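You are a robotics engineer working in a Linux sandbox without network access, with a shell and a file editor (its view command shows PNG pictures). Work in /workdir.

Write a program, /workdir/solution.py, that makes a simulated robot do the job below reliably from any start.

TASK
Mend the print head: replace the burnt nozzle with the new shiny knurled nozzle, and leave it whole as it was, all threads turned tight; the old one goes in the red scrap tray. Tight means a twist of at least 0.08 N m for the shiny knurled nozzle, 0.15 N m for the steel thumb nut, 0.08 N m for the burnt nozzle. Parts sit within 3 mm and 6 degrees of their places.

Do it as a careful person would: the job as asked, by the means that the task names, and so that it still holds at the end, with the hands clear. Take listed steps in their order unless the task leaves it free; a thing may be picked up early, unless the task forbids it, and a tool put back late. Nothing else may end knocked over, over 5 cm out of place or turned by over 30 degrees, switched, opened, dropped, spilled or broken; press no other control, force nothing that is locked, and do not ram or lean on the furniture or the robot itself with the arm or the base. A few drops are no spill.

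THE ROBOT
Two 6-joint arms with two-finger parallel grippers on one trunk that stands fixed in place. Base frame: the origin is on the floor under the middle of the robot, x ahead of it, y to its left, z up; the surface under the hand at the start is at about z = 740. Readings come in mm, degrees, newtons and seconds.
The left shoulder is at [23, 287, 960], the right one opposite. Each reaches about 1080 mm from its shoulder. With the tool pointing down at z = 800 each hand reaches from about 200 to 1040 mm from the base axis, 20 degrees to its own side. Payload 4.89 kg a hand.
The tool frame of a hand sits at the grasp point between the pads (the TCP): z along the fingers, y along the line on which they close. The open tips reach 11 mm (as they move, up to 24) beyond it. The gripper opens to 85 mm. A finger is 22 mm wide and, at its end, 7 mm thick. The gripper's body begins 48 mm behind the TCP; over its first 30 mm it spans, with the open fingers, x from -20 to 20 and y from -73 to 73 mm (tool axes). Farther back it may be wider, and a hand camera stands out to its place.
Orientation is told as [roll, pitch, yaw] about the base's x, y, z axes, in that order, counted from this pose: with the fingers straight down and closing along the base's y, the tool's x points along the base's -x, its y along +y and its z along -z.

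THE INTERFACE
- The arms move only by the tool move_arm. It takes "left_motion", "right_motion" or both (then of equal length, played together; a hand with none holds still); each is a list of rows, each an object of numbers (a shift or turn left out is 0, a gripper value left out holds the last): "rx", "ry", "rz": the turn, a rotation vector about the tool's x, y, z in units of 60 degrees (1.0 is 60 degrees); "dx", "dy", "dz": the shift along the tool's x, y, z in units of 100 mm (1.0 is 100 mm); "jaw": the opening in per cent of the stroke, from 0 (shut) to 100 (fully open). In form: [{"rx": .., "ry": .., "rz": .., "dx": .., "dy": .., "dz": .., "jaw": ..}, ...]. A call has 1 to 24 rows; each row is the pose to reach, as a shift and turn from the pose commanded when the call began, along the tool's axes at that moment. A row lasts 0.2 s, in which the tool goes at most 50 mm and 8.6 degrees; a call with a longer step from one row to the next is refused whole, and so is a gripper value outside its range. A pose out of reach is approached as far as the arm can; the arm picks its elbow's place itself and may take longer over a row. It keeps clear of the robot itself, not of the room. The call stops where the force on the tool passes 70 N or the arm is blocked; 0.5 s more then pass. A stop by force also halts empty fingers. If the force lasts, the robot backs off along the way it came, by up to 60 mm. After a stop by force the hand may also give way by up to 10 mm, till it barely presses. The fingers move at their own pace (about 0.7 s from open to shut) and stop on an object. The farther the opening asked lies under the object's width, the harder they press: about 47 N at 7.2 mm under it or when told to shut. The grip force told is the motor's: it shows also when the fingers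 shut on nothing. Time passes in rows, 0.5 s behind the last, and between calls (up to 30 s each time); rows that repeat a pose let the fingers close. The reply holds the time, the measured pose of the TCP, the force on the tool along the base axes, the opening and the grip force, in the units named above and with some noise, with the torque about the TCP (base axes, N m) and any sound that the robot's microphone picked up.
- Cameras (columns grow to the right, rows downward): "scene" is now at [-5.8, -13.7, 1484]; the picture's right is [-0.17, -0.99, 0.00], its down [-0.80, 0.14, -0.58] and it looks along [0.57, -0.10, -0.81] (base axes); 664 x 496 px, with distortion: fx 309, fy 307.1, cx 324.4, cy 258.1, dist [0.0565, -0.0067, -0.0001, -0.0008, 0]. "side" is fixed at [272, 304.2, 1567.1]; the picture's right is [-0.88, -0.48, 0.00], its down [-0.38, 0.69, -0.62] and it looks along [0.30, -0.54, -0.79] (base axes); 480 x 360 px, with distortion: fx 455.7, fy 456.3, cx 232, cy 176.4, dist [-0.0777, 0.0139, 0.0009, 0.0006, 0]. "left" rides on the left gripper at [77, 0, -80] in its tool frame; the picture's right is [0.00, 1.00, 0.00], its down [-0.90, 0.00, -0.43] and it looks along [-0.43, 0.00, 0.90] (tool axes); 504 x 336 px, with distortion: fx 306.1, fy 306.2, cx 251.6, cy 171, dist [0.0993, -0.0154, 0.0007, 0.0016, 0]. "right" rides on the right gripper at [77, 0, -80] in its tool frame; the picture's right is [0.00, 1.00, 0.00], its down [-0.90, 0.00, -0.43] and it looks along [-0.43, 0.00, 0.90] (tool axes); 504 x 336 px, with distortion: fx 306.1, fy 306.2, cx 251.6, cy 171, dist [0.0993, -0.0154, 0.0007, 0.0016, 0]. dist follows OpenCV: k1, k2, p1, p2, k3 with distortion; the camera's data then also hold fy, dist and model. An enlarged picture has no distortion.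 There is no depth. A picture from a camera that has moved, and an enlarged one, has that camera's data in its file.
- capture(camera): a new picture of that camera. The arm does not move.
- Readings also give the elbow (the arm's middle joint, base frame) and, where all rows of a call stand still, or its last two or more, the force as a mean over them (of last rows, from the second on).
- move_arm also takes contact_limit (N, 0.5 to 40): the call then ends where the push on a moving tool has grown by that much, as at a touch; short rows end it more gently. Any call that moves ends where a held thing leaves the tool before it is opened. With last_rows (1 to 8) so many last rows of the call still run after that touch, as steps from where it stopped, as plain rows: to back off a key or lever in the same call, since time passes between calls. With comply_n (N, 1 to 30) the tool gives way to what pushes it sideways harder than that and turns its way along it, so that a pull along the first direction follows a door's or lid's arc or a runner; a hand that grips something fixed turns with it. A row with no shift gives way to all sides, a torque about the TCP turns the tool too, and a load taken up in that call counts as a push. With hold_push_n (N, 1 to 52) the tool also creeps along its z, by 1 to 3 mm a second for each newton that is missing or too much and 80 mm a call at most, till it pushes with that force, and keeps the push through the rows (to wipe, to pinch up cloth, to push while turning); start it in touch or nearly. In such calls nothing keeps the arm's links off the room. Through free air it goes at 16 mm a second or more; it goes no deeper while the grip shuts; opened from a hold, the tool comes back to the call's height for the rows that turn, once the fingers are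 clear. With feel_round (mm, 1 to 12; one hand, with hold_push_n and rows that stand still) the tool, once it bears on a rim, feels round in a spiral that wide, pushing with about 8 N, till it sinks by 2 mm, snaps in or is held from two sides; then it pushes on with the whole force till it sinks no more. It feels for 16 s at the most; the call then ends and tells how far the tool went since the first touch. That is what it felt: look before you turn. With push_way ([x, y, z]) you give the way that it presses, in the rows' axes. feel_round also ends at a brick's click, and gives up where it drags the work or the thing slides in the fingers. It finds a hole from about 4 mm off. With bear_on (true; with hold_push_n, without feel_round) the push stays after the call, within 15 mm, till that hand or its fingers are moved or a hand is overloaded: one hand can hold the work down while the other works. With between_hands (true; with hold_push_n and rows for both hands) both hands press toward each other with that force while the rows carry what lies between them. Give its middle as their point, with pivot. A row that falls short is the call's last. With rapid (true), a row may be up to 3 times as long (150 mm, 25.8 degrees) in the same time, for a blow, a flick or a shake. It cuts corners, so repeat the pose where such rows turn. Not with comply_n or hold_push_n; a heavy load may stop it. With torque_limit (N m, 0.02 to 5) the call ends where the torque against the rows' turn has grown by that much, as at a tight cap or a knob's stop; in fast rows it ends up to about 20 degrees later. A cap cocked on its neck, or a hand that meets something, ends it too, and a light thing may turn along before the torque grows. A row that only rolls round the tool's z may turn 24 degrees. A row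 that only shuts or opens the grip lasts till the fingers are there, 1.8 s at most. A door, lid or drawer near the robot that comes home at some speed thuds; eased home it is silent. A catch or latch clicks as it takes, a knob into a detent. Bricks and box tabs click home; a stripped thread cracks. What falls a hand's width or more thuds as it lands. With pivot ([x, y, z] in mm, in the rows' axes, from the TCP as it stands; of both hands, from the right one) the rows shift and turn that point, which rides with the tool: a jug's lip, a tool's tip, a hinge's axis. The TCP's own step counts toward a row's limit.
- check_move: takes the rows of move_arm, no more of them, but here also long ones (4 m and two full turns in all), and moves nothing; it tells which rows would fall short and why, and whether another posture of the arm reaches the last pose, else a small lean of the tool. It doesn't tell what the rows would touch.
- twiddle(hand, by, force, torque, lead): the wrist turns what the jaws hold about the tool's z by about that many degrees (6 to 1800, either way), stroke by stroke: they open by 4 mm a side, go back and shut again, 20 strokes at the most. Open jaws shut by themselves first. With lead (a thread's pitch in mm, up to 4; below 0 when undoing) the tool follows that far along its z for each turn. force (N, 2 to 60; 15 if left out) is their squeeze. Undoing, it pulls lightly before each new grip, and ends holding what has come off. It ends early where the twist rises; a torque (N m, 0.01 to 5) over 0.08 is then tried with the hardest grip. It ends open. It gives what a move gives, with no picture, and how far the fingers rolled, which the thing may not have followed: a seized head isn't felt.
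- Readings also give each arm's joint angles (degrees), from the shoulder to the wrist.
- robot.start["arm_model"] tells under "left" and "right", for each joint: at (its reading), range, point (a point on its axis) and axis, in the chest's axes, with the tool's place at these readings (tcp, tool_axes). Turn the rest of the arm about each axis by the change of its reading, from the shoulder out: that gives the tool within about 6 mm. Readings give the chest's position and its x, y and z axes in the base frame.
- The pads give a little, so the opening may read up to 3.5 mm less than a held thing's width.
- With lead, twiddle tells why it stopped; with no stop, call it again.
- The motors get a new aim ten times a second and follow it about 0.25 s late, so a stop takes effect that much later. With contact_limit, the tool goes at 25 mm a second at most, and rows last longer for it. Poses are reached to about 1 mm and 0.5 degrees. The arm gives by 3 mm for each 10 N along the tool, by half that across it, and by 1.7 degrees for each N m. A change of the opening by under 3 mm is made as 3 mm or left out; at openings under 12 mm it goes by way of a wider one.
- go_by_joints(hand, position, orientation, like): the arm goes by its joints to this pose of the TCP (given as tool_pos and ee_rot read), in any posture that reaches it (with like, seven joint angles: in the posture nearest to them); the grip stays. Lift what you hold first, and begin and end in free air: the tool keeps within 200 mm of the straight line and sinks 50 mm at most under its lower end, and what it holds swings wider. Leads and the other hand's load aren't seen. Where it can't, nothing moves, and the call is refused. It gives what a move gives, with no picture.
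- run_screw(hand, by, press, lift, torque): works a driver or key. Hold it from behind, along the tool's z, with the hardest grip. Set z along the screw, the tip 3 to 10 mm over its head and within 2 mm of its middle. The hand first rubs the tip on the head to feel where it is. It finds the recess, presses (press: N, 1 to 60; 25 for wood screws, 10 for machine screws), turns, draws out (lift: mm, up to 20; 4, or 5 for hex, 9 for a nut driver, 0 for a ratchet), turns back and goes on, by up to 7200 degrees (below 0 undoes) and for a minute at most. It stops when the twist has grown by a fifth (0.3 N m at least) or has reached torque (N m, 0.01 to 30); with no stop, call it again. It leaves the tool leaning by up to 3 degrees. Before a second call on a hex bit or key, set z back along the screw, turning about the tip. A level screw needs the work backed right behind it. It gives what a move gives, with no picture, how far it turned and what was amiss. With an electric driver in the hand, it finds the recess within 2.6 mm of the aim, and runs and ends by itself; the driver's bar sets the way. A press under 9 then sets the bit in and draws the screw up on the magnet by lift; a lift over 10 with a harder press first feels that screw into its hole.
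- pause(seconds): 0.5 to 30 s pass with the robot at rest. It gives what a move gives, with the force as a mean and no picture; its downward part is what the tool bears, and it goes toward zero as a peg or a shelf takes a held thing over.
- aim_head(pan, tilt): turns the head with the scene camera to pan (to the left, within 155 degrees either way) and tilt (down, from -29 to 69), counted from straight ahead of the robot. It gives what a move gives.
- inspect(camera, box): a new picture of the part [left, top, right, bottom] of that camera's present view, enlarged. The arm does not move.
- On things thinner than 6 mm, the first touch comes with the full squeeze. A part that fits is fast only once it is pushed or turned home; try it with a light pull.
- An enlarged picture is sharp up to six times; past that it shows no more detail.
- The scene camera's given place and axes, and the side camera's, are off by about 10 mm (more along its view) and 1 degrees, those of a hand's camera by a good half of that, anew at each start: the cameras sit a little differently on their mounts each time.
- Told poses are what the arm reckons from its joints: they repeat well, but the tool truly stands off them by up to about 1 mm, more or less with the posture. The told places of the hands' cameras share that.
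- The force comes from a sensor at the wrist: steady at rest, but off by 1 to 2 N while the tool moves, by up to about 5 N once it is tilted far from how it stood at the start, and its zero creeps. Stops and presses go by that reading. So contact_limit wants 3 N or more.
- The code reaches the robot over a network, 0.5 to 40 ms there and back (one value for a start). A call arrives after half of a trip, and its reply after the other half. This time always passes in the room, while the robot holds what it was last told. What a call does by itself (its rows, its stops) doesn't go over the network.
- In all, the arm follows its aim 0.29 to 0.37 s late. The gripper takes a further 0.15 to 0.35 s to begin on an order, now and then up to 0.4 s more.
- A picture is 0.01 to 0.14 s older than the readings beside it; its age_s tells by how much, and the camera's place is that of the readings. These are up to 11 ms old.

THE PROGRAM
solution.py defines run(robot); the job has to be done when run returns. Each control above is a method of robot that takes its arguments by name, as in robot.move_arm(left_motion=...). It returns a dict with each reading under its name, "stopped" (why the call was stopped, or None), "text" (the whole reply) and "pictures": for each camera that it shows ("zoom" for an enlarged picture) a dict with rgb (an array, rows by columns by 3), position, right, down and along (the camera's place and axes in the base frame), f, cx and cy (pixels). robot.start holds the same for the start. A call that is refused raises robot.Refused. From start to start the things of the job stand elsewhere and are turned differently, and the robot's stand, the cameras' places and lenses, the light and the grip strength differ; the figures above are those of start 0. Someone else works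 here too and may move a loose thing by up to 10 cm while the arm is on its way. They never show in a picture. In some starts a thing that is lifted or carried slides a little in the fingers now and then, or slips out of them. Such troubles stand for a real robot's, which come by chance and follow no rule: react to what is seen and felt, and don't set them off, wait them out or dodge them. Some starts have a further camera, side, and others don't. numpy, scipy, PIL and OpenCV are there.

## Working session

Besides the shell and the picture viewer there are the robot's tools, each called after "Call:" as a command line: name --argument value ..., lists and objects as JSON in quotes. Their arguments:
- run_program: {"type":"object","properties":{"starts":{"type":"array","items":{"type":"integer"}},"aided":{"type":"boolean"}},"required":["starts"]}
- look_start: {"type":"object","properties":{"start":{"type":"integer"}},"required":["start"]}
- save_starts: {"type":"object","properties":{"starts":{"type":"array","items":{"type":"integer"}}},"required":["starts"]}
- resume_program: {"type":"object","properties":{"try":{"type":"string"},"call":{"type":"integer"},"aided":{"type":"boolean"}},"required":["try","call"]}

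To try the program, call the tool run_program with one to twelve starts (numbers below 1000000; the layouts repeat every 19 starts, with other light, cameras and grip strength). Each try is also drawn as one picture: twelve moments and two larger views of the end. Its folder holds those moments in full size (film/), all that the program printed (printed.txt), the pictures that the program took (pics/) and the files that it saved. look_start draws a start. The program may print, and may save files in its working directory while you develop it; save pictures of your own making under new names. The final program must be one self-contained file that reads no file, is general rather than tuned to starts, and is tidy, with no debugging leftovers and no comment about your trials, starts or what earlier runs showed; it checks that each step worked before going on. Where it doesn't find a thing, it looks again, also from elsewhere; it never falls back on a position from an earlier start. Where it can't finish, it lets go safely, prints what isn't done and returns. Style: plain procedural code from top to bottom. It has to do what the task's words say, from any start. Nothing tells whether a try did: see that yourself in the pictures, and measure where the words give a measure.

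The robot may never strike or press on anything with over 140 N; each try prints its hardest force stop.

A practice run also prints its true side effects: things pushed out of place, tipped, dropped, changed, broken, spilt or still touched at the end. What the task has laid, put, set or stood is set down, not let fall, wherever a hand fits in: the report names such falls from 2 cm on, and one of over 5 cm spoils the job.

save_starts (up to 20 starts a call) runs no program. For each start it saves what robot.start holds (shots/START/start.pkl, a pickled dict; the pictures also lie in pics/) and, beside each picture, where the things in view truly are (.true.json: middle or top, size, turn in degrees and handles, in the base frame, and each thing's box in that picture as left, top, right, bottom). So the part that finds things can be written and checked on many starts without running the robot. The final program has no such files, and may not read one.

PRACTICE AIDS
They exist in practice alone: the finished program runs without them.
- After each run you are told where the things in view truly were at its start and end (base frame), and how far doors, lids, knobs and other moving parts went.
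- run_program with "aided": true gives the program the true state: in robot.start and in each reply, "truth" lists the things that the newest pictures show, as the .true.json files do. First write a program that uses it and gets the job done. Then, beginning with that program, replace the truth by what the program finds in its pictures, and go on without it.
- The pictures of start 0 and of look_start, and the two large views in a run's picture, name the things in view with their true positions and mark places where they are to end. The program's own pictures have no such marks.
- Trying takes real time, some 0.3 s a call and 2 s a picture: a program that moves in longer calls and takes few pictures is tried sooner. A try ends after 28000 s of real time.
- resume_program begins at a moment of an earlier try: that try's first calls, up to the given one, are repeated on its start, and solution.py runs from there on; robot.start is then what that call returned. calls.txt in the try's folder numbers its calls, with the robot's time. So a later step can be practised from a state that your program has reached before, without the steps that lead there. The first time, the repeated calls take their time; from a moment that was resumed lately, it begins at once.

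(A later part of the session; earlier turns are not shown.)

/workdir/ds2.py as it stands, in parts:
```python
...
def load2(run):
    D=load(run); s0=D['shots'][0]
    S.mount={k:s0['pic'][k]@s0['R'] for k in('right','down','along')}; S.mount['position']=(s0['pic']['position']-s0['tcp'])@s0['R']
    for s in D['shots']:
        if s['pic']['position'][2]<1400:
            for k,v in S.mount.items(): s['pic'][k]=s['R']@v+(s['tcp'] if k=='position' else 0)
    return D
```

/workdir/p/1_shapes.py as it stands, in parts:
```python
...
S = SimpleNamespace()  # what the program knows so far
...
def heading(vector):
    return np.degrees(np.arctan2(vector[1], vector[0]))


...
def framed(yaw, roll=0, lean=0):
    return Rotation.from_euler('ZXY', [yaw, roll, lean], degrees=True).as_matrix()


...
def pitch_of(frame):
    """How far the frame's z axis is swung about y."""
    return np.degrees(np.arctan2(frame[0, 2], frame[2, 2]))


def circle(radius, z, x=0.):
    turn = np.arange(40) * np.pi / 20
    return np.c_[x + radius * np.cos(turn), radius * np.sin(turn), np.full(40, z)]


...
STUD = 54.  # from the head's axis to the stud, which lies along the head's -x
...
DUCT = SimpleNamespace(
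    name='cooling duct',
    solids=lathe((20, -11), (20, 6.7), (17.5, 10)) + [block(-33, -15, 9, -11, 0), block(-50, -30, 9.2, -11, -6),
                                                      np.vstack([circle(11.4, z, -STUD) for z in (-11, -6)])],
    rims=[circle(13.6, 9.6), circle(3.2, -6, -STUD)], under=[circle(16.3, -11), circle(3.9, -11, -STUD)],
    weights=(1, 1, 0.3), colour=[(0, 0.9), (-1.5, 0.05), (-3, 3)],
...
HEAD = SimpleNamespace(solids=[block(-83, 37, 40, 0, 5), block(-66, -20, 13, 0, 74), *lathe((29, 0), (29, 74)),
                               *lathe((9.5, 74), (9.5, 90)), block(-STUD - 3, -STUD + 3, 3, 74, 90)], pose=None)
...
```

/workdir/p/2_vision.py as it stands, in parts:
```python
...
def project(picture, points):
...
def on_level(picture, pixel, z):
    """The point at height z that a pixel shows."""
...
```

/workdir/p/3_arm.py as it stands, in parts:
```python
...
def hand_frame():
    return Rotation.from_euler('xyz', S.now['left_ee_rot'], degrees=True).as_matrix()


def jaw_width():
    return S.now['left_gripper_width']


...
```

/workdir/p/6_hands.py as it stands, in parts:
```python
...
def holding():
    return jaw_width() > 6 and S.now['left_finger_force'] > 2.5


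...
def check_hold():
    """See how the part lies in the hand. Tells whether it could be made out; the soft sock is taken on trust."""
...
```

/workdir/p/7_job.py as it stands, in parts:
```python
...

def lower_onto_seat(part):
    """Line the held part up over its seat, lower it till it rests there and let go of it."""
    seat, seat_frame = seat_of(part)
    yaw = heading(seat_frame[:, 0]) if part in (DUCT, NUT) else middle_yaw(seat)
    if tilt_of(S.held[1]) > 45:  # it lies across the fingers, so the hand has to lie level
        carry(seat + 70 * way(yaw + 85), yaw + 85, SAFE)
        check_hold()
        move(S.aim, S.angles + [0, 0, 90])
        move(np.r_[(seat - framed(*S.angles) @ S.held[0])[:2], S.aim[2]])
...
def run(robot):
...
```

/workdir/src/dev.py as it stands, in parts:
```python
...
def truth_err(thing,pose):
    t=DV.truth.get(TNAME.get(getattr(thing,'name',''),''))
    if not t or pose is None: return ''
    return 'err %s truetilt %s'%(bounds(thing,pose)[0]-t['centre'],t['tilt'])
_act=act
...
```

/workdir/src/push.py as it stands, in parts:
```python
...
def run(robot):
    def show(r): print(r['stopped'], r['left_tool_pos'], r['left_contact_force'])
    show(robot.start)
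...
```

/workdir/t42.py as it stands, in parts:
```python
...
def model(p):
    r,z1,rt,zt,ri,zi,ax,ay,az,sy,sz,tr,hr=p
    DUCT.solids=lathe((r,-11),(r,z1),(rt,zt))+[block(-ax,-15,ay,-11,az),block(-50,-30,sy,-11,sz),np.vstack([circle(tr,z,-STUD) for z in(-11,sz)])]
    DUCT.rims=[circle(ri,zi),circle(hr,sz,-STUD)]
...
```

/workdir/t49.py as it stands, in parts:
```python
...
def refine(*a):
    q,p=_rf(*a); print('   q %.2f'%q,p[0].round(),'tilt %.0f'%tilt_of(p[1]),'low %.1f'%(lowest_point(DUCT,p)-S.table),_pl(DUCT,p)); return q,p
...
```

Call:
run_program --starts '[125,126,123,130,131,132,133,134,135,136]' --aided true

```text
start 125: the program ran to its end; ended at 1394 s after 418 calls; force stops 0; side effects: none; picture: runs/047_start125/film.png
truly, at the start (base frame, mm): cooling duct middle [665.0, -10.0, 824.0], turned -90.0 degrees; shiny knurled nozzle middle [750.0, -39.0, 747.0], turned -145.0 degrees; silicone sock middle [665.0, 13.0, 831.0], turned -90.0 degrees; steel thumb nut middle [665.0, -41.0, 826.0], turned -90.0 degrees; burnt nozzle middle [665.0, 13.0, 831.0], turned -90.0 degrees; red scrap tray top [549.0, 6.0, 744.0], turned -139.0 degrees; sun gear middle [592.0, -230.0, 776.0], turned -90.0 degrees; planet gear middle [523.0, -195.0, 751.0], turned -90.0 degrees; planet gear middle [523.0, -270.0, 751.0], turned -79.0 degrees; scrap tray middle [549.0, 6.0, 752.0], turned -139.0 degrees; nozzle stand middle [550.0, -95.0, 752.0], turned -90.0 degrees; planet gear middle [523.0, -345.0, 751.0], turned -68.0 degrees; hand crank middle [590.0, -327.0, 757.0], turned -94.0 degrees; ring gear middle [710.0, -240.0, 746.0], turned -90.0 degrees
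truly, at the end (base frame, mm): cooling duct middle [665.0, -9.0, 824.0], turned -90.0 degrees; shiny knurled nozzle middle [665.0, 13.0, 831.0], turned 120.0 degrees; silicone sock middle [665.0, 13.0, 831.0], turned -125.0 degrees; steel thumb nut middle [665.0, -41.0, 826.0], turned 10.0 degrees; burnt nozzle middle [548.0, 6.0, 761.0], turned 54.0 degrees; red scrap tray top [549.0, 6.0, 744.0], turned -139.0 degrees; scrap tray middle [549.0, 6.0, 752.0], turned -139.0 degrees; nozzle stand middle [550.0, -95.0, 752.0], turned -90.0 degrees; planet gear middle [523.0, -195.0, 751.0], turned -90.0 degrees; sun gear middle [592.0, -230.0, 776.0], turned -90.0 degrees; planet gear middle [523.0, -270.0, 751.0], turned -79.0 degrees; ring gear middle [710.0, -240.0, 746.0], turned -90.0 degrees; skate bearing middle [520.0, -583.0, 755.0], turned -90.0 degrees; skate bearing middle [520.0, -529.0, 755.0], turned -90.0 degrees; bearing stand middle [520.0, -610.0, 748.0], turned -90.0 degrees; print head leaflet middle [913.0, -69.0, 873.0], turned -86.0 degrees
[316] Could not put on the cooling duct: the cooling duct does not go onto its seat.

start 126: the program ran to its end; ended at 1512 s after 496 calls; force stops 0; side effects: none; picture: runs/047_start126/film.png
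truly, at the start (base frame, mm): cooling duct middle [515.0, 40.0, 824.0], turned -90.0 degrees; shiny knurled nozzle middle [422.0, 93.0, 747.0], turned -91.0 degrees; silicone sock middle [515.0, 63.0, 831.0], turned -90.0 degrees; steel thumb nut middle [515.0, 9.0, 826.0], turned -90.0 degrees; burnt nozzle middle [515.0, 63.0, 831.0], turned -90.0 degrees; red scrap tray top [613.0, -4.0, 744.0], turned 5.0 degrees; sun gear middle [442.0, -180.0, 776.0], turned -90.0 degrees; ring gear middle [560.0, -190.0, 746.0], turned -90.0 degrees; hand crank middle [440.0, -277.0, 757.0], turned -94.0 degrees; planet gear middle [373.0, -145.0, 751.0], turned -90.0 degrees; planet gear middle [373.0, -220.0, 751.0], turned -79.0 degrees; scrap tray middle [613.0, -4.0, 752.0], turned 5.0 degrees; nozzle stand middle [400.0, -45.0, 752.0], turned -90.0 degrees; print head leaflet middle [779.0, -15.0, 873.0], turned -90.0 degrees; planet gear middle [373.0, -295.0, 751.0], turned -68.0 degrees; gearbox base middle [555.0, -376.0, 769.0], turned -90.0 degrees
truly, at the end (base frame, mm): cooling duct middle [515.0, 41.0, 824.0], turned -90.0 degrees; shiny knurled nozzle middle [515.0, 63.0, 831.0], turned 168.0 degrees; silicone sock middle [515.0, 63.0, 831.0], turned -13.0 degrees; steel thumb nut middle [515.0, 9.0, 826.0], turned 67.0 degrees; burnt nozzle middle [614.0, -4.0, 761.0], turned -49.0 degrees; red scrap tray top [613.0, -4.0, 744.0], turned 6.0 degrees; print head leaflet middle [779.0, -15.0, 873.0], turned -90.0 degrees; scrap tray middle [613.0, -4.0, 752.0], turned 6.0 degrees; ring gear middle [560.0, -190.0, 746.0], turned -90.0 degrees; nozzle stand middle [400.0, -45.0, 752.0], turned -90.0 degrees; sun gear middle [442.0, -180.0, 776.0],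 turned -90.0 degrees; skate bearing middle [370.0, -533.0, 755.0], turned -90.0 degrees; planet gear middle [373.0, -145.0, 751.0], turned -90.0 degrees; brass thumb nut middle [445.0, -575.0, 748.0], turned 90.0 degrees; skate bearing middle [370.0, -479.0, 755.0], turned -90.0 degrees; brass thumb nut middle [445.0, -515.0, 748.0], turned 90.0 degrees
[172] Could not screw in the new nozzle: stopped in row 2 (left hand): the held thing left the tool; the commanded pose is now the measured one.
[271] Could not press on the silicone sock: the silicone sock is no longer where it was.
[354] Could not put on the cooling duct: the cooling duct does not go onto its seat.
[417] Could not screw on the thumb nut: stopped in row 19 (left hand): the held thing left the tool; the commanded pose is now the measured one.
[438] Could not screw on the thumb nut: stopped in row 4 (left hand): the held thing left the tool; the commanded pose is now the measured one.

start 123: the program ran to its end; ended at 1480 s after 468 calls; force stops 0; side effects: none; picture: runs/047_start123/film.png
truly, at the start (base frame, mm): cooling duct middle [465.0, 40.0, 824.0], turned -90.0 degrees; shiny knurled nozzle middle [408.0, -47.0, 747.0], turned -177.0 degrees; silicone sock middle [465.0, 63.0, 831.0], turned -90.0 degrees; steel thumb nut middle [465.0, 9.0, 826.0], turned -90.0 degrees; burnt nozzle middle [465.0, 63.0, 831.0], turned -90.0 degrees; red scrap tray top [341.0, 75.0, 744.0], turned -90.0 degrees; print head leaflet middle [730.0, -24.0, 873.0], turned -86.0 degrees; ring gear middle [510.0, -190.0, 746.0], turned -90.0 degrees; sun gear middle [392.0, -180.0, 776.0], turned -90.0 degrees; hand crank middle [390.0, -277.0, 757.0], turned -94.0 degrees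; planet gear middle [323.0, -145.0, 751.0], turned -90.0 degrees; nozzle stand middle [350.0, -45.0, 752.0], turned -90.0 degrees; planet gear middle [323.0, -220.0, 751.0], turned -79.0 degrees; gearbox base middle [505.0, -376.0, 769.0], turned -90.0 degrees; planet gear middle [323.0, -295.0, 751.0], turned -68.0 degrees
truly, at the end (base frame, mm): cooling duct middle [465.0, 40.0, 824.0], turned -90.0 degrees; shiny knurled nozzle middle [465.0, 63.0, 831.0], turned 57.0 degrees; silicone sock middle [465.0, 63.0, 831.0], turned -120.0 degrees; steel thumb nut middle [465.0, 9.0, 826.0], turned 110.0 degrees; burnt nozzle middle [341.0, 75.0, 760.0], turned -46.0 degrees; red scrap tray top [341.0, 75.0, 744.0], turned -90.0 degrees; scrap tray middle [341.0, 75.0, 752.0], turned -90.0 degrees; nozzle stand middle [350.0, -45.0, 752.0], turned -90.0 degrees; planet gear middle [323.0, -145.0, 751.0], turned -90.0 degrees; sun gear middle [392.0, -180.0, 776.0], turned -90.0 degrees; brass thumb nut middle [395.0, -575.0, 748.0], turned 90.0 degrees; brass thumb nut middle [395.0, -515.0, 748.0], turned 90.0 degrees; skate bearing middle [320.0, -533.0, 755.0], turned -90.0 degrees; planet gear middle [323.0, -220.0, 751.0], turned -79.0 degrees; skate bearing middle [320.0, -479.0, 755.0], turned -90.0 degrees; three-armed cover middle [509.0, -577.0, 751.0], turned -82.0 degrees
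[276] Could not put on the cooling duct: the cooling duct does not go onto its seat.
[321] Could not put on the cooling duct: the cooling duct does not go onto its seat.
[366] Could not put on the cooling duct: the cooling duct does not go onto its seat.

start 130: the program ran to its end; ended at 1187 s after 338 calls; force stops 0; side effects: none; picture: runs/047_start130/film.png
truly, at the start (base frame, mm): cooling duct middle [515.0, -10.0, 824.0], turned -90.0 degrees; shiny knurled nozzle middle [481.0, -113.0, 747.0], turned -7.0 degrees; silicone sock middle [515.0, 13.0, 831.0], turned -90.0 degrees; steel thumb nut middle [515.0, -41.0, 826.0], turned -90.0 degrees; red scrap tray top [384.0, 21.0, 744.0], turned 5.0 degrees; gearbox leaflet middle [779.0, -515.0, 873.0], turned -90.0 degrees; gearbox base middle [555.0, -426.0, 769.0], turned -90.0 degrees; ring gear middle [560.0, -240.0, 746.0], turned -90.0 degrees; three-armed cover middle [559.0, -627.0, 751.0], turned -82.0 degrees; hand crank middle [440.0, -327.0, 757.0], turned -94.0 degrees; print head leaflet middle [808.0, -66.0, 873.0], turned -90.0 degrees; shaft cap middle [440.0, -500.0, 747.0], turned 90.0 degrees; sun gear middle [442.0, -230.0, 776.0], turned -90.0 degrees; brass thumb nut middle [445.0, -565.0, 748.0], turned 90.0 degrees; planet gear middle [373.0, -345.0, 751.0], turned -68.0 degrees
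truly, at the end (base frame, mm): cooling duct middle [515.0, -10.0, 824.0], turned -90.0 degrees; shiny knurled nozzle middle [515.0, 13.0, 831.0], turned 65.0 degrees; silicone sock middle [515.0, 13.0, 831.0], turned -107.0 degrees; steel thumb nut middle [515.0, -41.0, 826.0], turned 35.0 degrees; burnt nozzle middle [384.0, 21.0, 761.0], turned -45.0 degrees; red scrap tray top [384.0, 21.0, 744.0], turned 5.0 degrees; scrap tray middle [384.0, 21.0, 752.0], turned 5.0 degrees; nozzle stand middle [400.0, -95.0, 752.0], turned -90.0 degrees; planet gear middle [373.0, -195.0, 751.0], turned -90.0 degrees; sun gear middle [442.0, -230.0, 776.0], turned -90.0 degrees; skate bearing middle [370.0, -583.0, 755.0], turned -90.0 degrees; skate bearing middle [370.0, -529.0, 755.0], turned -90.0 degrees; brass thumb nut middle [445.0, -565.0, 748.0], turned 90.0 degrees; brass thumb nut middle [445.0, -625.0, 748.0], turned 90.0 degrees; planet gear middle [373.0, -270.0, 751.0], turned -79.0 degrees; shaft cap middle [440.0, -500.0, 747.0], turned 90.0 degrees

start 131: the program ran to its end; ended at 1238 s after 337 calls; force stops 0; side effects: none; picture: runs/047_start131/film.png
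truly, at the start (base frame, mm): cooling duct middle [665.0, -60.0, 824.0], turned -90.0 degrees; shiny knurled nozzle middle [557.0, -65.0, 747.0], turned -150.0 degrees; silicone sock middle [665.0, -37.0, 831.0], turned -90.0 degrees; steel thumb nut middle [665.0, -91.0, 826.0], turned -90.0 degrees; burnt nozzle middle [665.0, -37.0, 831.0], turned -90.0 degrees; red scrap tray top [758.0, -93.0, 744.0], turned 169.0 degrees; sun gear middle [592.0, -280.0, 776.0], turned -90.0 degrees; hand crank middle [590.0, -377.0, 757.0], turned -94.0 degrees; planet gear middle [523.0, -320.0, 751.0], turned -79.0 degrees; planet gear middle [523.0, -395.0, 751.0], turned -68.0 degrees; ring gear middle [710.0, -290.0, 746.0], turned -90.0 degrees; planet gear middle [523.0, -245.0, 751.0], turned -90.0 degrees; gearbox base middle [705.0, -476.0, 769.0], turned -90.0 degrees; shaft cap middle [590.0, -550.0, 747.0], turned 90.0 degrees; nozzle stand middle [550.0, -145.0, 752.0], turned -90.0 degrees; skate bearing middle [520.0, -579.0, 755.0], turned -90.0 degrees
truly, at the end (base frame, mm): cooling duct middle [665.0, -60.0, 824.0], turned -91.0 degrees; shiny knurled nozzle middle [665.0, -37.0, 831.0], turned 58.0 degrees; silicone sock middle [665.0, -37.0, 831.0], turned -108.0 degrees; steel thumb nut middle [665.0, -91.0, 826.0], turned 36.0 degrees; burnt nozzle middle [758.0, -93.0, 761.0], turned -31.0 degrees; red scrap tray top [758.0, -93.0, 744.0], turned 169.0 degrees; scrap tray middle [758.0, -93.0, 752.0], turned 169.0 degrees; print head leaflet middle [929.0, -115.0, 873.0], turned -90.0 degrees; ring gear middle [710.0, -290.0, 746.0], turned -90.0 degrees; nozzle stand middle [550.0, -145.0, 752.0], turned -90.0 degrees; sun gear middle [592.0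, -280.0, 776.0], turned -90.0 degrees; planet gear middle [523.0, -245.0, 751.0], turned -90.0 degrees; skate bearing middle [520.0, -579.0, 755.0], turned -90.0 degrees; skate bearing middle [520.0, -633.0, 755.0], turned -90.0 degrees; planet gear middle [523.0, -320.0, 751.0], turned -79.0 degrees; bearing stand middle [520.0, -660.0, 748.0], turned -90.0 degrees

start 132: the program ran to its end; ended at 1425 s after 426 calls; force stops 0; side effects: none; picture: runs/047_start132/film.png
truly, at the start (base frame, mm): cooling duct middle [465.0, -10.0, 824.0], turned -90.0 degrees; shiny knurled nozzle middle [411.0, 123.0, 747.0], turned 65.0 degrees; silicone sock middle [465.0, 13.0, 831.0], turned -90.0 degrees; steel thumb nut middle [465.0, -41.0, 826.0], turned -90.0 degrees; red scrap tray top [345.0, 80.0, 744.0], turned -90.0 degrees; print head leaflet middle [756.0, -73.0, 873.0], turned -87.0 degrees; ring gear middle [510.0, -240.0, 746.0], turned -90.0 degrees; sun gear middle [392.0, -230.0, 776.0], turned -90.0 degrees; gearbox leaflet middle [729.0, -515.0, 873.0], turned -90.0 degrees; gearbox base middle [505.0, -426.0, 769.0], turned -90.0 degrees; scrap tray middle [345.0, 80.0, 752.0], turned -90.0 degrees; hand crank middle [390.0, -327.0, 757.0], turned -94.0 degrees; planet gear middle [323.0, -195.0, 751.0], turned -90.0 degrees; nozzle stand middle [350.0, -95.0, 752.0], turned -90.0 degrees
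truly, at the end (base frame, mm): cooling duct middle [465.0, -9.0, 824.0], turned -90.0 degrees; shiny knurled nozzle middle [465.0, 13.0, 831.0], turned -67.0 degrees; silicone sock middle [465.0, 13.0, 831.0], turned 108.0 degrees; steel thumb nut middle [465.0, -41.0, 826.0], turned -150.0 degrees; burnt nozzle middle [346.0, 80.0, 760.0], turned -28.0 degrees; red scrap tray top [345.0, 80.0, 744.0], turned -90.0 degrees; scrap tray middle [345.0, 80.0, 752.0], turned -90.0 degrees; nozzle stand middle [350.0, -95.0, 752.0], turned -90.0 degrees; planet gear middle [323.0, -195.0, 751.0], turned -90.0 degrees; brass thumb nut middle [395.0, -565.0, 748.0], turned 90.0 degrees; skate bearing middle [320.0, -583.0, 755.0], turned -90.0 degrees; skate bearing middle [320.0, -529.0, 755.0], turned -90.0 degrees; brass thumb nut middle [395.0, -625.0, 748.0], turned 90.0 degrees; shaft cap middle [390.0, -500.0, 747.0], turned 90.0 degrees; sun gear middle [392.0, -230.0, 776.0], turned -90.0 degrees; bearing stand middle [320.0, -610.0, 748.0], turned -90.0 degrees

start 133: the program ran to its end; ended at 1290 s after 385 calls; force stops 0; side effects: none; picture: runs/047_start133/film.png
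truly, at the start (base frame, mm): cooling duct middle [565.0, -60.0, 824.0], turned -90.0 degrees; shiny knurled nozzle middle [604.0, -88.0, 753.0], turned -50.0 degrees; silicone sock middle [565.0, -37.0, 831.0], turned -90.0 degrees; steel thumb nut middle [565.0, -91.0, 826.0], turned -90.0 degrees; burnt nozzle middle [565.0, -37.0, 831.0], turned -90.0 degrees; red scrap tray top [463.0, -44.0, 744.0], turned 38.0 degrees; sun gear middle [492.0, -280.0, 776.0], turned -90.0 degrees; ring gear middle [610.0, -290.0, 746.0], turned -90.0 degrees; hand crank middle [490.0, -377.0, 757.0], turned -94.0 degrees; planet gear middle [423.0, -320.0, 751.0], turned -79.0 degrees; planet gear middle [423.0, -245.0, 751.0], turned -90.0 degrees; print head leaflet middle [817.0, -123.0, 873.0], turned -86.0 degrees; gearbox base middle [605.0, -476.0, 769.0], turned -90.0 degrees; planet gear middle [423.0, -395.0, 751.0], turned -68.0 degrees; nozzle stand middle [450.0, -145.0, 752.0], turned -90.0 degrees; scrap tray middle [463.0, -44.0, 752.0], turned 38.0 degrees
truly, at the end (base frame, mm): cooling duct middle [565.0, -60.0, 824.0], turned -90.0 degrees; shiny knurled nozzle middle [565.0, -37.0, 831.0], turned 116.0 degrees; silicone sock middle [565.0, -37.0, 831.0], turned -120.0 degrees; steel thumb nut middle [565.0, -91.0, 826.0], turned 159.0 degrees; burnt nozzle middle [462.0, -44.0, 761.0], turned 77.0 degrees; red scrap tray top [463.0, -44.0, 744.0], turned 38.0 degrees; scrap tray middle [463.0, -44.0, 752.0], turned 38.0 degrees; nozzle stand middle [450.0, -145.0, 752.0], turned -90.0 degrees; planet gear middle [423.0, -245.0, 751.0], turned -90.0 degrees; sun gear middle [492.0, -280.0, 776.0], turned -90.0 degrees; skate bearing middle [420.0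, -579.0, 755.0], turned -90.0 degrees; planet gear middle [423.0, -320.0, 751.0], turned -79.0 degrees; skate bearing middle [420.0, -633.0, 755.0], turned -90.0 degrees; ring gear middle [610.0, -290.0, 746.0], turned -90.0 degrees; shaft cap middle [490.0, -550.0, 747.0], turned 90.0 degrees; brass thumb nut middle [495.0, -615.0, 748.0], turned 90.0 degrees

start 134: the program ran to its end; ended at 1558 s after 479 calls; force stops 0; side effects: none; picture: runs/047_start134/film.png
truly, at the start (base frame, mm): cooling duct middle [615.0, 90.0, 824.0], turned -90.0 degrees; shiny knurled nozzle middle [489.0, 79.0, 747.0], turned 51.0 degrees; silicone sock middle [615.0, 113.0, 831.0], turned -90.0 degrees; steel thumb nut middle [615.0, 59.0, 826.0], turned -90.0 degrees; burnt nozzle middle [615.0, 113.0, 831.0], turned -90.0 degrees; red scrap tray top [495.0, 180.0, 744.0], turned -90.0 degrees; sun gear middle [542.0, -130.0, 776.0], turned -90.0 degrees; planet gear middle [473.0, -95.0, 751.0], turned -90.0 degrees; nozzle stand middle [500.0, 5.0, 752.0], turned -90.0 degrees; planet gear middle [473.0, -170.0, 751.0], turned -79.0 degrees; ring gear middle [660.0, -140.0, 746.0], turned -90.0 degrees; hand crank middle [540.0, -227.0, 757.0], turned -94.0 degrees; planet gear middle [473.0, -245.0, 751.0], turned -68.0 degrees; scrap tray middle [495.0, 180.0, 752.0], turned -90.0 degrees; gearbox base middle [655.0, -326.0, 769.0], turned -90.0 degrees; print head leaflet middle [898.0, 26.0, 873.0], turned -87.0 degrees
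truly, at the end (base frame, mm): cooling duct middle [615.0, 90.0, 824.0], turned -90.0 degrees; shiny knurled nozzle middle [615.0, 113.0, 831.0], turned 78.0 degrees; silicone sock middle [615.0, 113.0, 831.0], turned 100.0 degrees; steel thumb nut middle [615.0, 59.0, 826.0], turned -139.0 degrees; burnt nozzle middle [497.0, 181.0, 761.0], turned -32.0 degrees; red scrap tray top [495.0, 180.0, 744.0], turned -90.0 degrees; scrap tray middle [495.0, 180.0, 752.0], turned -90.0 degrees; nozzle stand middle [500.0, 5.0, 752.0], turned -90.0 degrees; planet gear middle [473.0, -95.0, 751.0], turned -90.0 degrees; skate bearing middle [470.0, -483.0, 755.0], turned -90.0 degrees; bearing stand middle [470.0, -510.0, 748.0], turned -90.0 degrees; sun gear middle [542.0, -130.0, 776.0], turned -90.0 degrees; skate bearing middle [470.0, -429.0, 755.0], turned -90.0 degrees; brass thumb nut middle [545.0, -525.0, 748.0], turned 90.0 degrees; brass thumb nut middle [545.0, -465.0, 748.0], turned 90.0 degrees; planet gear middle [473.0, -170.0, 751.0], turned -79.0 degrees
[267] Could not put on the cooling duct: stopped in row 5 (left hand): the held thing left the tool; the commanded pose is now the measured one.

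start 135: the program ran to its end; ended at 1232 s after 338 calls; force stops 0; side effects: none; picture: runs/047_start135/film.png
truly, at the start (base frame, mm): cooling duct middle [665.0, -9.0, 824.0], turned -90.0 degrees; shiny knurled nozzle middle [757.0, -95.0, 747.0], turned -66.0 degrees; silicone sock middle [665.0, 13.0, 831.0], turned -90.0 degrees; steel thumb nut middle [665.0, -41.0, 826.0], turned -90.0 degrees; burnt nozzle middle [665.0, 13.0, 831.0], turned -90.0 degrees; red scrap tray top [548.0, 43.0, 744.0], turned -95.0 degrees; sun gear middle [592.0, -230.0, 776.0], turned -90.0 degrees; hand crank middle [591.0, -327.0, 757.0], turned -94.0 degrees; ring gear middle [710.0, -240.0, 746.0], turned -90.0 degrees; planet gear middle [523.0, -270.0, 751.0], turned -79.0 degrees; planet gear middle [523.0, -345.0, 751.0], turned -68.0 degrees; gearbox base middle [705.0, -426.0, 769.0], turned -90.0 degrees; planet gear middle [523.0, -195.0, 751.0], turned -90.0 degrees; shaft cap middle [590.0, -500.0, 747.0], turned 90.0 degrees; nozzle stand middle [550.0, -95.0, 752.0], turned -90.0 degrees; scrap tray middle [548.0, 43.0, 752.0], turned -95.0 degrees
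truly, at the end (base frame, mm): cooling duct middle [665.0, -9.0, 824.0], turned -91.0 degrees; shiny knurled nozzle middle [665.0, 13.0, 831.0], turned 61.0 degrees; silicone sock middle [665.0, 13.0, 831.0], turned 142.0 degrees; steel thumb nut middle [665.0, -41.0, 826.0], turned -154.0 degrees; burnt nozzle middle [549.0, 44.0, 761.0], turned -52.0 degrees; red scrap tray top [548.0, 43.0, 744.0], turned -95.0 degrees; scrap tray middle [548.0, 43.0, 752.0], turned -95.0 degrees; nozzle stand middle [550.0, -95.0, 752.0], turned -90.0 degrees; planet gear middle [523.0, -195.0, 751.0], turned -90.0 degrees; sun gear middle [592.0, -230.0, 776.0], turned -90.0 degrees; skate bearing middle [520.0, -583.0, 755.0], turned -90.0 degrees; skate bearing middle [520.0, -529.0, 755.0], turned -90.0 degrees; planet gear middle [523.0, -270.0, 751.0], turned -79.0 degrees; bearing stand middle [520.0, -610.0, 748.0], turned -90.0 degrees; ring gear middle [710.0, -240.0, 746.0], turned -90.0 degrees; brass thumb nut middle [595.0, -565.0, 748.0], turned 90.0 degrees

start 136: the program ran to its end; ended at 1215 s after 337 calls; force stops 0; side effects: none; picture: runs/047_start136/film.png
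truly, at the start (base frame, mm): cooling duct middle [615.0, -9.0, 824.0], turned -90.0 degrees; shiny knurled nozzle middle [567.0, -96.0, 747.0], turned 179.0 degrees; silicone sock middle [615.0, 13.0, 831.0], turned -90.0 degrees; steel thumb nut middle [615.0, -41.0, 826.0], turned -90.0 degrees; red scrap tray top [632.0, 106.0, 744.0], turned -90.0 degrees; scrap tray middle [632.0, 106.0, 752.0], turned -90.0 degrees; gearbox base middle [655.0, -426.0, 769.0], turned -90.0 degrees; hand crank middle [541.0, -327.0, 757.0], turned -94.0 degrees; ring gear middle [660.0, -240.0, 746.0], turned -90.0 degrees; sun gear middle [542.0, -230.0, 776.0], turned -90.0 degrees; gearbox leaflet middle [879.0, -515.0, 873.0], turned -90.0 degrees; planet gear middle [473.0, -345.0, 751.0], turned -68.0 degrees; shaft cap middle [540.0, -500.0, 747.0], turned 90.0 degrees; planet gear middle [473.0, -270.0, 751.0], turned -79.0 degrees; brass thumb nut middle [545.0, -565.0, 748.0], turned 90.0 degrees; planet gear middle [473.0, -195.0, 751.0], turned -90.0 degrees
truly, at the end (base frame, mm): cooling duct middle [615.0, -10.0, 824.0], turned -90.0 degrees; shiny knurled nozzle middle [615.0, 13.0, 831.0], turned 63.0 degrees; silicone sock middle [615.0, 13.0, 831.0], turned -79.0 degrees; steel thumb nut middle [615.0, -41.0, 826.0], turned 40.0 degrees; burnt nozzle middle [631.0, 107.0, 761.0], turned 57.0 degrees; red scrap tray top [632.0, 106.0, 744.0], turned -90.0 degrees; scrap tray middle [632.0, 106.0, 752.0], turned -90.0 degrees; print head leaflet middle [866.0, -75.0, 873.0], turned -92.0 degrees; nozzle stand middle [500.0, -95.0, 752.0], turned -90.0 degrees; skate bearing middle [470.0, -583.0, 755.0], turned -90.0 degrees; skate bearing middle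 [470.0, -529.0, 755.0], turned -90.0 degrees; bearing stand middle [470.0, -610.0, 748.0], turned -90.0 degrees; brass thumb nut middle [545.0, -565.0, 748.0], turned 90.0 degrees; shaft cap middle [540.0, -500.0, 747.0], turned 90.0 degrees; brass thumb nut middle [545.0, -625.0, 748.0], turned 90.0 degrees; sun gear middle [542.0, -230.0, 776.0], turned -90.0 degrees
```

```bash
cd /workdir && cp final_043.py solution.py && rm -rf p_bak47 && cp -r p p_bak47 && for r in runs/047_start*; do echo -n "${r##*/}: sock "; grep -h "pick_up:silicone" $r/log.txt | sed 's/.* w \([0-9.]*\).*/\1/' | tr '\n' ' '; echo -n " nut:"; awk '/release thumb nut low [789][0-9]/{f=1} f&&/twiddle/{match($0,/z [0-9.]+/); printf "%s ", substr($0,RSTART+2,RLENGTH-2)}' $r/log.txt; echo -n " duct:"; awk '/Done: press on/{f=1} /Done: put on the cool/{f=0} f&&/touch/{if($NF>830) printf "%s ", $NF}' $r/log.txt; echo; done; awk '/Done: press on/{f=1} /Done: put on the cool/{f=0} f&&(/check_hold/||/touch/||/pick_up/)' runs/047_start123/log.txt | sed 's/move_arm stopped in row//; s/(left hand)//; s/cooling //; s/  */ /g; s/gf [0-9]* //; s/truetilt/tt/; s/w 40.0//; s/check_hold True//' | cut -c1-150 | head -30
```

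```text
047_start123: sock 17.8  nut:855.3 851.9 851.8  duct:850.5 850.5 850.5 852.3 850.9 851.0 850.9 850.9 850.7 851.1 842.7 
047_start125: sock 18.0  nut:854.1 851.7 851.9  duct:851.8 851.8 851.6 843.5 
047_start126: sock 17.8  nut:853.8 850.9 850.5  duct:859.4 859.1 859.8 842.5 
047_start130: sock 17.3  nut:852.7 850.8 850.4  duct:842.4 
047_start131: sock 17.6  nut:854.9 851.6 850.7  duct:853.8 843.7 
047_start132: sock 18.0  nut:855.4 850.7 850.2  duct:843.6 
047_start133: sock 17.6  nut:855.2 852.2 852.6  duct:842.8 
047_start134: sock 17.9  nut:856.0 850.3 850.0  duct:843.0 
047_start135: sock 16.3  nut:853.2 851.4 851.8  duct:842.9 
047_start136: sock 18.0  nut:855.3 852.3 852.0  duct:842.9 
[259 896] pick_up:duct [ -0.28 0. -16.91] pitch -0.7 roll 0.6 yaw 0.0 w 39.9 q[] err [ 0.55 -0.66 0.6 ] tt 0
[265 907]  [ -0.28 0. -16.91] pitch -1.8 roll 0.3 yaw -0.2 w 39.9 q[0.57 0.58] err [ 0.22 0.44 -0.29] tt 0
[267 914] 17 : touch F [-0.1, 0.7, 0.9] M -0.01 w 39.9 z 850.5 
[269 916]  [ -0.28 0. -16.91] pitch 4.5 roll 0.4 yaw -0.3 w 39.9 q[0.59 0.58] err [-0.03 0.6 -0.01] tt 7
[271 922] 17 : touch F [0.2, 1.2, 0.4] M 0.02 w 39.9 z 850.5 
[273 924]  [ -0.28 0. -16.91] pitch 10.4 roll 0.2 yaw -0.3 w 39.9 q[0.53 0.53] err [-0.01 0.52 -0.59] tt 7
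[275 930] 17 : touch F [-0.1, 1.5, 0.4] M -0.01 w 39.9 z 850.5 
[279 935]  [ -0.28 0. -16.91] pitch 17.1 roll 0.1 yaw -0.5 w 39.9 q[0.43 0.51] err [ 0.08 0.16 -0.21] tt 18
[285 953] 21 : touch F [1.0, -0.5, -0.1] M 0.0 w 39.9 z 768.0 
[305 995] pick_up:duct [ -0.33 0. -17.27] pitch -1.5 roll 1.7 yaw 0.0 w 39.9 q[] err [-0.47 0.28 -0.23] tt 0
[310 1004]  [ -0.33 0. -17.27] pitch -1.5 roll 0.2 yaw 0.1 w 39.9 q[0.58 0.58] err [ 0.52 0.43 -0.31] tt 0
[312 1010] 17 : touch F [0.2, 0.6, -0.4] M 0.0 w 39.9 z 852.3 
[314 1012]  [ -0.33 0. -17.27] pitch 4.7 roll 0.2 yaw 0.0 w 39.9 q[0.60 0.59] err [-0.1 0.54 -0.09] tt 7
[316 1018] 17 : touch F [0.3, 0.3, 0.2] M 0.01 w 39.9 z 850.9 
[318 1020]  [ -0.33 0. -17.27] pitch 10.7 roll 0.3 yaw 0.1 w 39.9 q[0.53 0.53] err [-0.22 0.99 -0.74] tt 8
[320 1026] 17 : touch F [0.2, 0.9, -0.2] M 0.02 w 39.9 z 851.0 
[324 1031]  [ -0.33 0. -17.27] pitch 17.3 roll 0.2 yaw -0.1 w 39.9 q[0.39 0.54] err [-0.26 0.89 -0.97] tt 18
[330 1049] 21 : touch F [0.9, -0.4, 0.0] M 0.01 w 39.9 z 768.1 
[350 1091] pick_up:duct [ -0.45 0. -17.17] pitch -1.2 roll 1.4 yaw 0.0 w 39.9 q[] err [ 0.07 0.11 -0.22] tt 0
[355 1099]  [ -0.45 0. -17.17] pitch -1.6 roll 0.1 yaw -0.3 w 39.9 q[0.60 0.61] err [ 0.87 0.25 -0.82] tt 0
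[357 1105] 16 : touch F [0.0, 1.4, 0.3] M 0.01 w 39.9 z 850.9 
[359 1107]  [ -0.45 0. -17.17] pitch 4.9 roll 0.4 yaw -0.5 w 39.9 q[0.60 0.60] err [-0.11 0.45 -0.01] tt 8
[361 1114] 18 : touch F [0.2, 0.9, 0.9] M 0.07 w 39.9 z 850.9 
[363 1116]  [ -0.45 0. -17.17] pitch 11.0 roll 0.6 yaw -0.6 w 39.9 q[0.53 0.53] err [-0.65 0.76 -0.48] tt 8
[365 1122] 17 : touch F [-0.2, 1.3, 0.9] M 0.0 w 39.9 z 850.7 
[369 1127]  [ -0.45 0. -17.17] pitch 17.9 roll 0.6 yaw -0.9 w 39.9 q[0.40 0.53] err [-0.06 0.12 0.05] tt 19
[375 1145] 21 : touch F [0.2, -1.0, 0.7] M 0.03 w 39.9 z 768.0 
[395 1187] pick_up:duct [ 0.58 -0. -16.91] pitch -1.6 roll 2.0 yaw 0.1 w 39.9 q[] err [-0.67 0.08 0.05] tt 0
[400 1195]  [ 0.58 0. -16.91] pitch -1.9 roll 0.5 yaw 0.6 w 39.9 q[0.58 0.58] err [ 0.58 -0.12 -0.02] tt 0
[402 1201] 17 : touch F [-0.8, 0.0, 0.0] M 0.0 w 39.9 z 851.1 
```

```bash
cd /workdir && cat > t50.py <<'E'
exec(open('ds2.py').read())
import re
from multiprocessing import Pool
HOLE=SimpleNamespace(solids=[],rims=[circle(3.2,-6,-STUD),circle(11.4,-6,-STUD)],weights=(1,1,0.3))
def job(run):
    global close_up
    D=load2(run); L=open(f'runs/{run}/log.txt').read(); out=[]; ref=None; k=0; last=-99
    touch={int(a):float(b) for a,b in re.findall(r'\[(\d+) \d+\].*touch F.* z ([\d.]+)',L)}
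    for s in D['shots']:
        if not(s['tag'].endswith('check_hold') and s['fits'] and s['fits'][0][0]=='cooling duct'): continue
        S.mount_error=s['err']; HEAD.pose=s['head']; S.table=HEAD.pose[0][2]; S.part=DUCT; S.held=s['held']
        S.now={'left_tool_pos':s['tcp'],'left_ee_rot':Rotation.from_matrix(s['R']).as_euler('xyz',degrees=True),'left_gripper_width':40,'left_finger_force':40}
        close_up=lambda *a:s['pic']; check_hold(); pic={**s['pic'],**S.mount}
        pose=max(s['fits'],key=lambda f:f[1]+0.06*(f is s['fits'][0]))[2]
        pose=refine([pic],HOLE,pose,[1,1,0,0,0,0])[1]
        hole=pose[0]+pose[1]@[-STUD,0,-6]; model=S.held[0]+S.held[1]@[-STUD,0,-6]; hole=on_level(pic,project(pic,hole),model[2])
        if ref is None: ref=(hole-[-STUD,0,0])[:2]; continue
        if 'lower_onto' not in s['tag'] or s['call']+2 not in touch: continue
        k=k+1 if s['call']-last==4 else 0; last=s['call']
        nudge=((0,-1,1) if run[:3]=='047' else (0,1,-1))[k]
        f=framed(nudge-heading(S.held[1][:,0]),0,-pitch_of(S.held[1])); d=(f@(hole-S.held[0])-[-STUD,0,0])[:2]
        out.append((run[1:3]+run[-3:],k,touch[s['call']+2]-843,*d,*ref))
    return out
runs=[r[5:] for r in sorted(glob.glob('runs/04[1247]_start*'))]
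with Pool(2) as p: R=sum(p.map(job,runs),[])
pickle.dump(R,open('duct50.pkl','wb'))
import matplotlib; matplotlib.use('Agg'); import matplotlib.pyplot as plt
fig,ax=plt.subplots(1,2,figsize=(12,6))
for n,k,z,dx,dy,rx,ry in R:
    for a,(x,y) in zip(ax,((dx,dy),(dx-rx,dy-ry))): a.plot(x,y,'go' if z<3.5 else 'rx'); z>3.5 and a.text(x,y,n[2:]+'.%d'%k,fontsize=7)
for a,t in zip(ax,('vs model','vs taught')): a.set_title(t); a.grid(); a.axis([-2.2,2.2,-2.2,2.2])
plt.tight_layout(); plt.savefig('m.png',dpi=80)
E
timeout 500 python3 t50.py 2>&1 | tail -5; ls -la duct50.pkl
```

```text
    return self._map_async(func, iterable, mapstar, chunksize).get()
           ~~~~~~~~~~~~~~~~~~~~~~~~~~~~~~~~~~~~~~~~~~~~~~~~~~~~~~~^^
    raise self._value
AttributeError: 'types.SimpleNamespace' object has no attribute 'under'ls: cannot access 'duct50.pkl': No such file or directory
```

```bash
cd /workdir && ls && wc -l p/*.py && cmp solution.py final_043.py; cat t50.py
```

```text
__pycache__
cal0.pkl
cal1.pkl
ds.py
ds2.py
duct.pkl
e1.py
e2.py
e3.py
e4.py
e5.py
ed.py
exp.py
final_043.py
geo.py
ik.py
lg.sh
lib.py
log.txt
m.png
m2.py
m3.py
m_a.png
m_b.png
m_c.png
mk.sh
mkres.py
mont.py
nut.pkl
o1.txt
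o2.txt
p
p_bak23
p_bak25
p_bak29
p_bak38
p_bak40
p_bak42
p_bak47
pics
pv.py
pv2.py
runs
s1.py
shots
solution.py
src
st.py
start0
t1.py
t10.py
t11.py
t12.py
t13.py
t14.py
t15.py
t16.py
t17.py
t18.py
t19.py
t2.py
t20.py
t21.py
t22.py
t3.py
t30.py
t31.py
t32.py
t33.py
t34.py
t35.py
t36.py
t37.py
t38.py
t39.py
t4.py
t40.py
t41.py
t42.py
t43.py
t44.py
t45.py
t46.py
t47.py
t48.py
t49.py
t5.py
t50.py
t6.py
t7.py
t8.py
tab.py
tray.pkl
v1.py
v2.py
vm.py
vs.py
  136 p/1_shapes.py
  159 p/2_vision.py
  157 p/3_arm.py
  121 p/4_map.py
  260 p/5_find.py
  313 p/6_hands.py
  214 p/7_job.py
 1360 total
exec(open('ds2.py').read())
import re
from multiprocessing import Pool
HOLE=SimpleNamespace(solids=[],rims=[circle(3.2,-6,-STUD),circle(11.4,-6,-STUD)],weights=(1,1,0.3))
def job(run):
    global close_up
    D=load2(run); L=open(f'runs/{run}/log.txt').read(); out=[]; ref=None; k=0; last=-99
    touch={int(a):float(b) for a,b in re.findall(r'\[(\d+) \d+\].*touch F.* z ([\d.]+)',L)}
    for s in D['shots']:
        if not(s['tag'].endswith('check_hold') and s['fits'] and s['fits'][0][0]=='cooling duct'): continue
        S.mount_error=s['err']; HEAD.pose=s['head']; S.table=HEAD.pose[0][2]; S.part=DUCT; S.held=s['held']
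        S.now={'left_tool_pos':s['tcp'],'left_ee_rot':Rotation.from_matrix(s['R']).as_euler('xyz',degrees=True),'left_gripper_width':40,'left_finger_force':40}
        close_up=lambda *a:s['pic']; check_hold(); pic={**s['pic'],**S.mount}
        pose=max(s['fits'],key=lambda f:f[1]+0.06*(f is s['fits'][0]))[2]
        pose=refine([pic],HOLE,pose,[1,1,0,0,0,0])[1]
        hole=pose[0]+pose[1]@[-STUD,0,-6]; model=S.held[0]+S.held[1]@[-STUD,0,-6]; hole=on_level(pic,project(pic,hole),model[2])
        if ref is None: ref=(hole-[-STUD,0,0])[:2]; continue
        if 'lower_onto' not in s['tag'] or s['call']+2 not in touch: continue
        k=k+1 if s['call']-last==4 else 0; last=s['call']
        nudge=((0,-1,1) if run[:3]=='047' else (0,1,-1))[k]
        f=framed(nudge-heading(S.held[1][:,0]),0,-pitch_of(S.held[1])); d=(f@(hole-S.held[0])-[-STUD,0,0])[:2]
        out.append((run[1:3]+run[-3:],k,touch[s['call']+2]-843,*d,*ref))
    return out
runs=[r[5:] for r in sorted(glob.glob('runs/04[1247]_start*'))]
with Pool(2) as p: R=sum(p.map(job,runs),[])
pickle.dump(R,open('duct50.pkl','wb'))
import matplotlib; matplotlib.use('Agg'); import matplotlib.pyplot as plt
fig,ax=plt.subplots(1,2,figsize=(12,6))
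for n,k,z,dx,dy,rx,ry in R:
    for a,(x,y) in zip(ax,((dx,dy),(dx-rx,dy-ry))): a.plot(x,y,'go' if z<3.5 else 'rx'); z>3.5 and a.text(x,y,n[2:]+'.%d'%k,fontsize=7)
for a,t in zip(ax,('vs model','vs taught')): a.set_title(t); a.grid(); a.axis([-2.2,2.2,-2.2,2.2])
plt.tight_layout(); plt.savefig('m.png',dpi=80)
```

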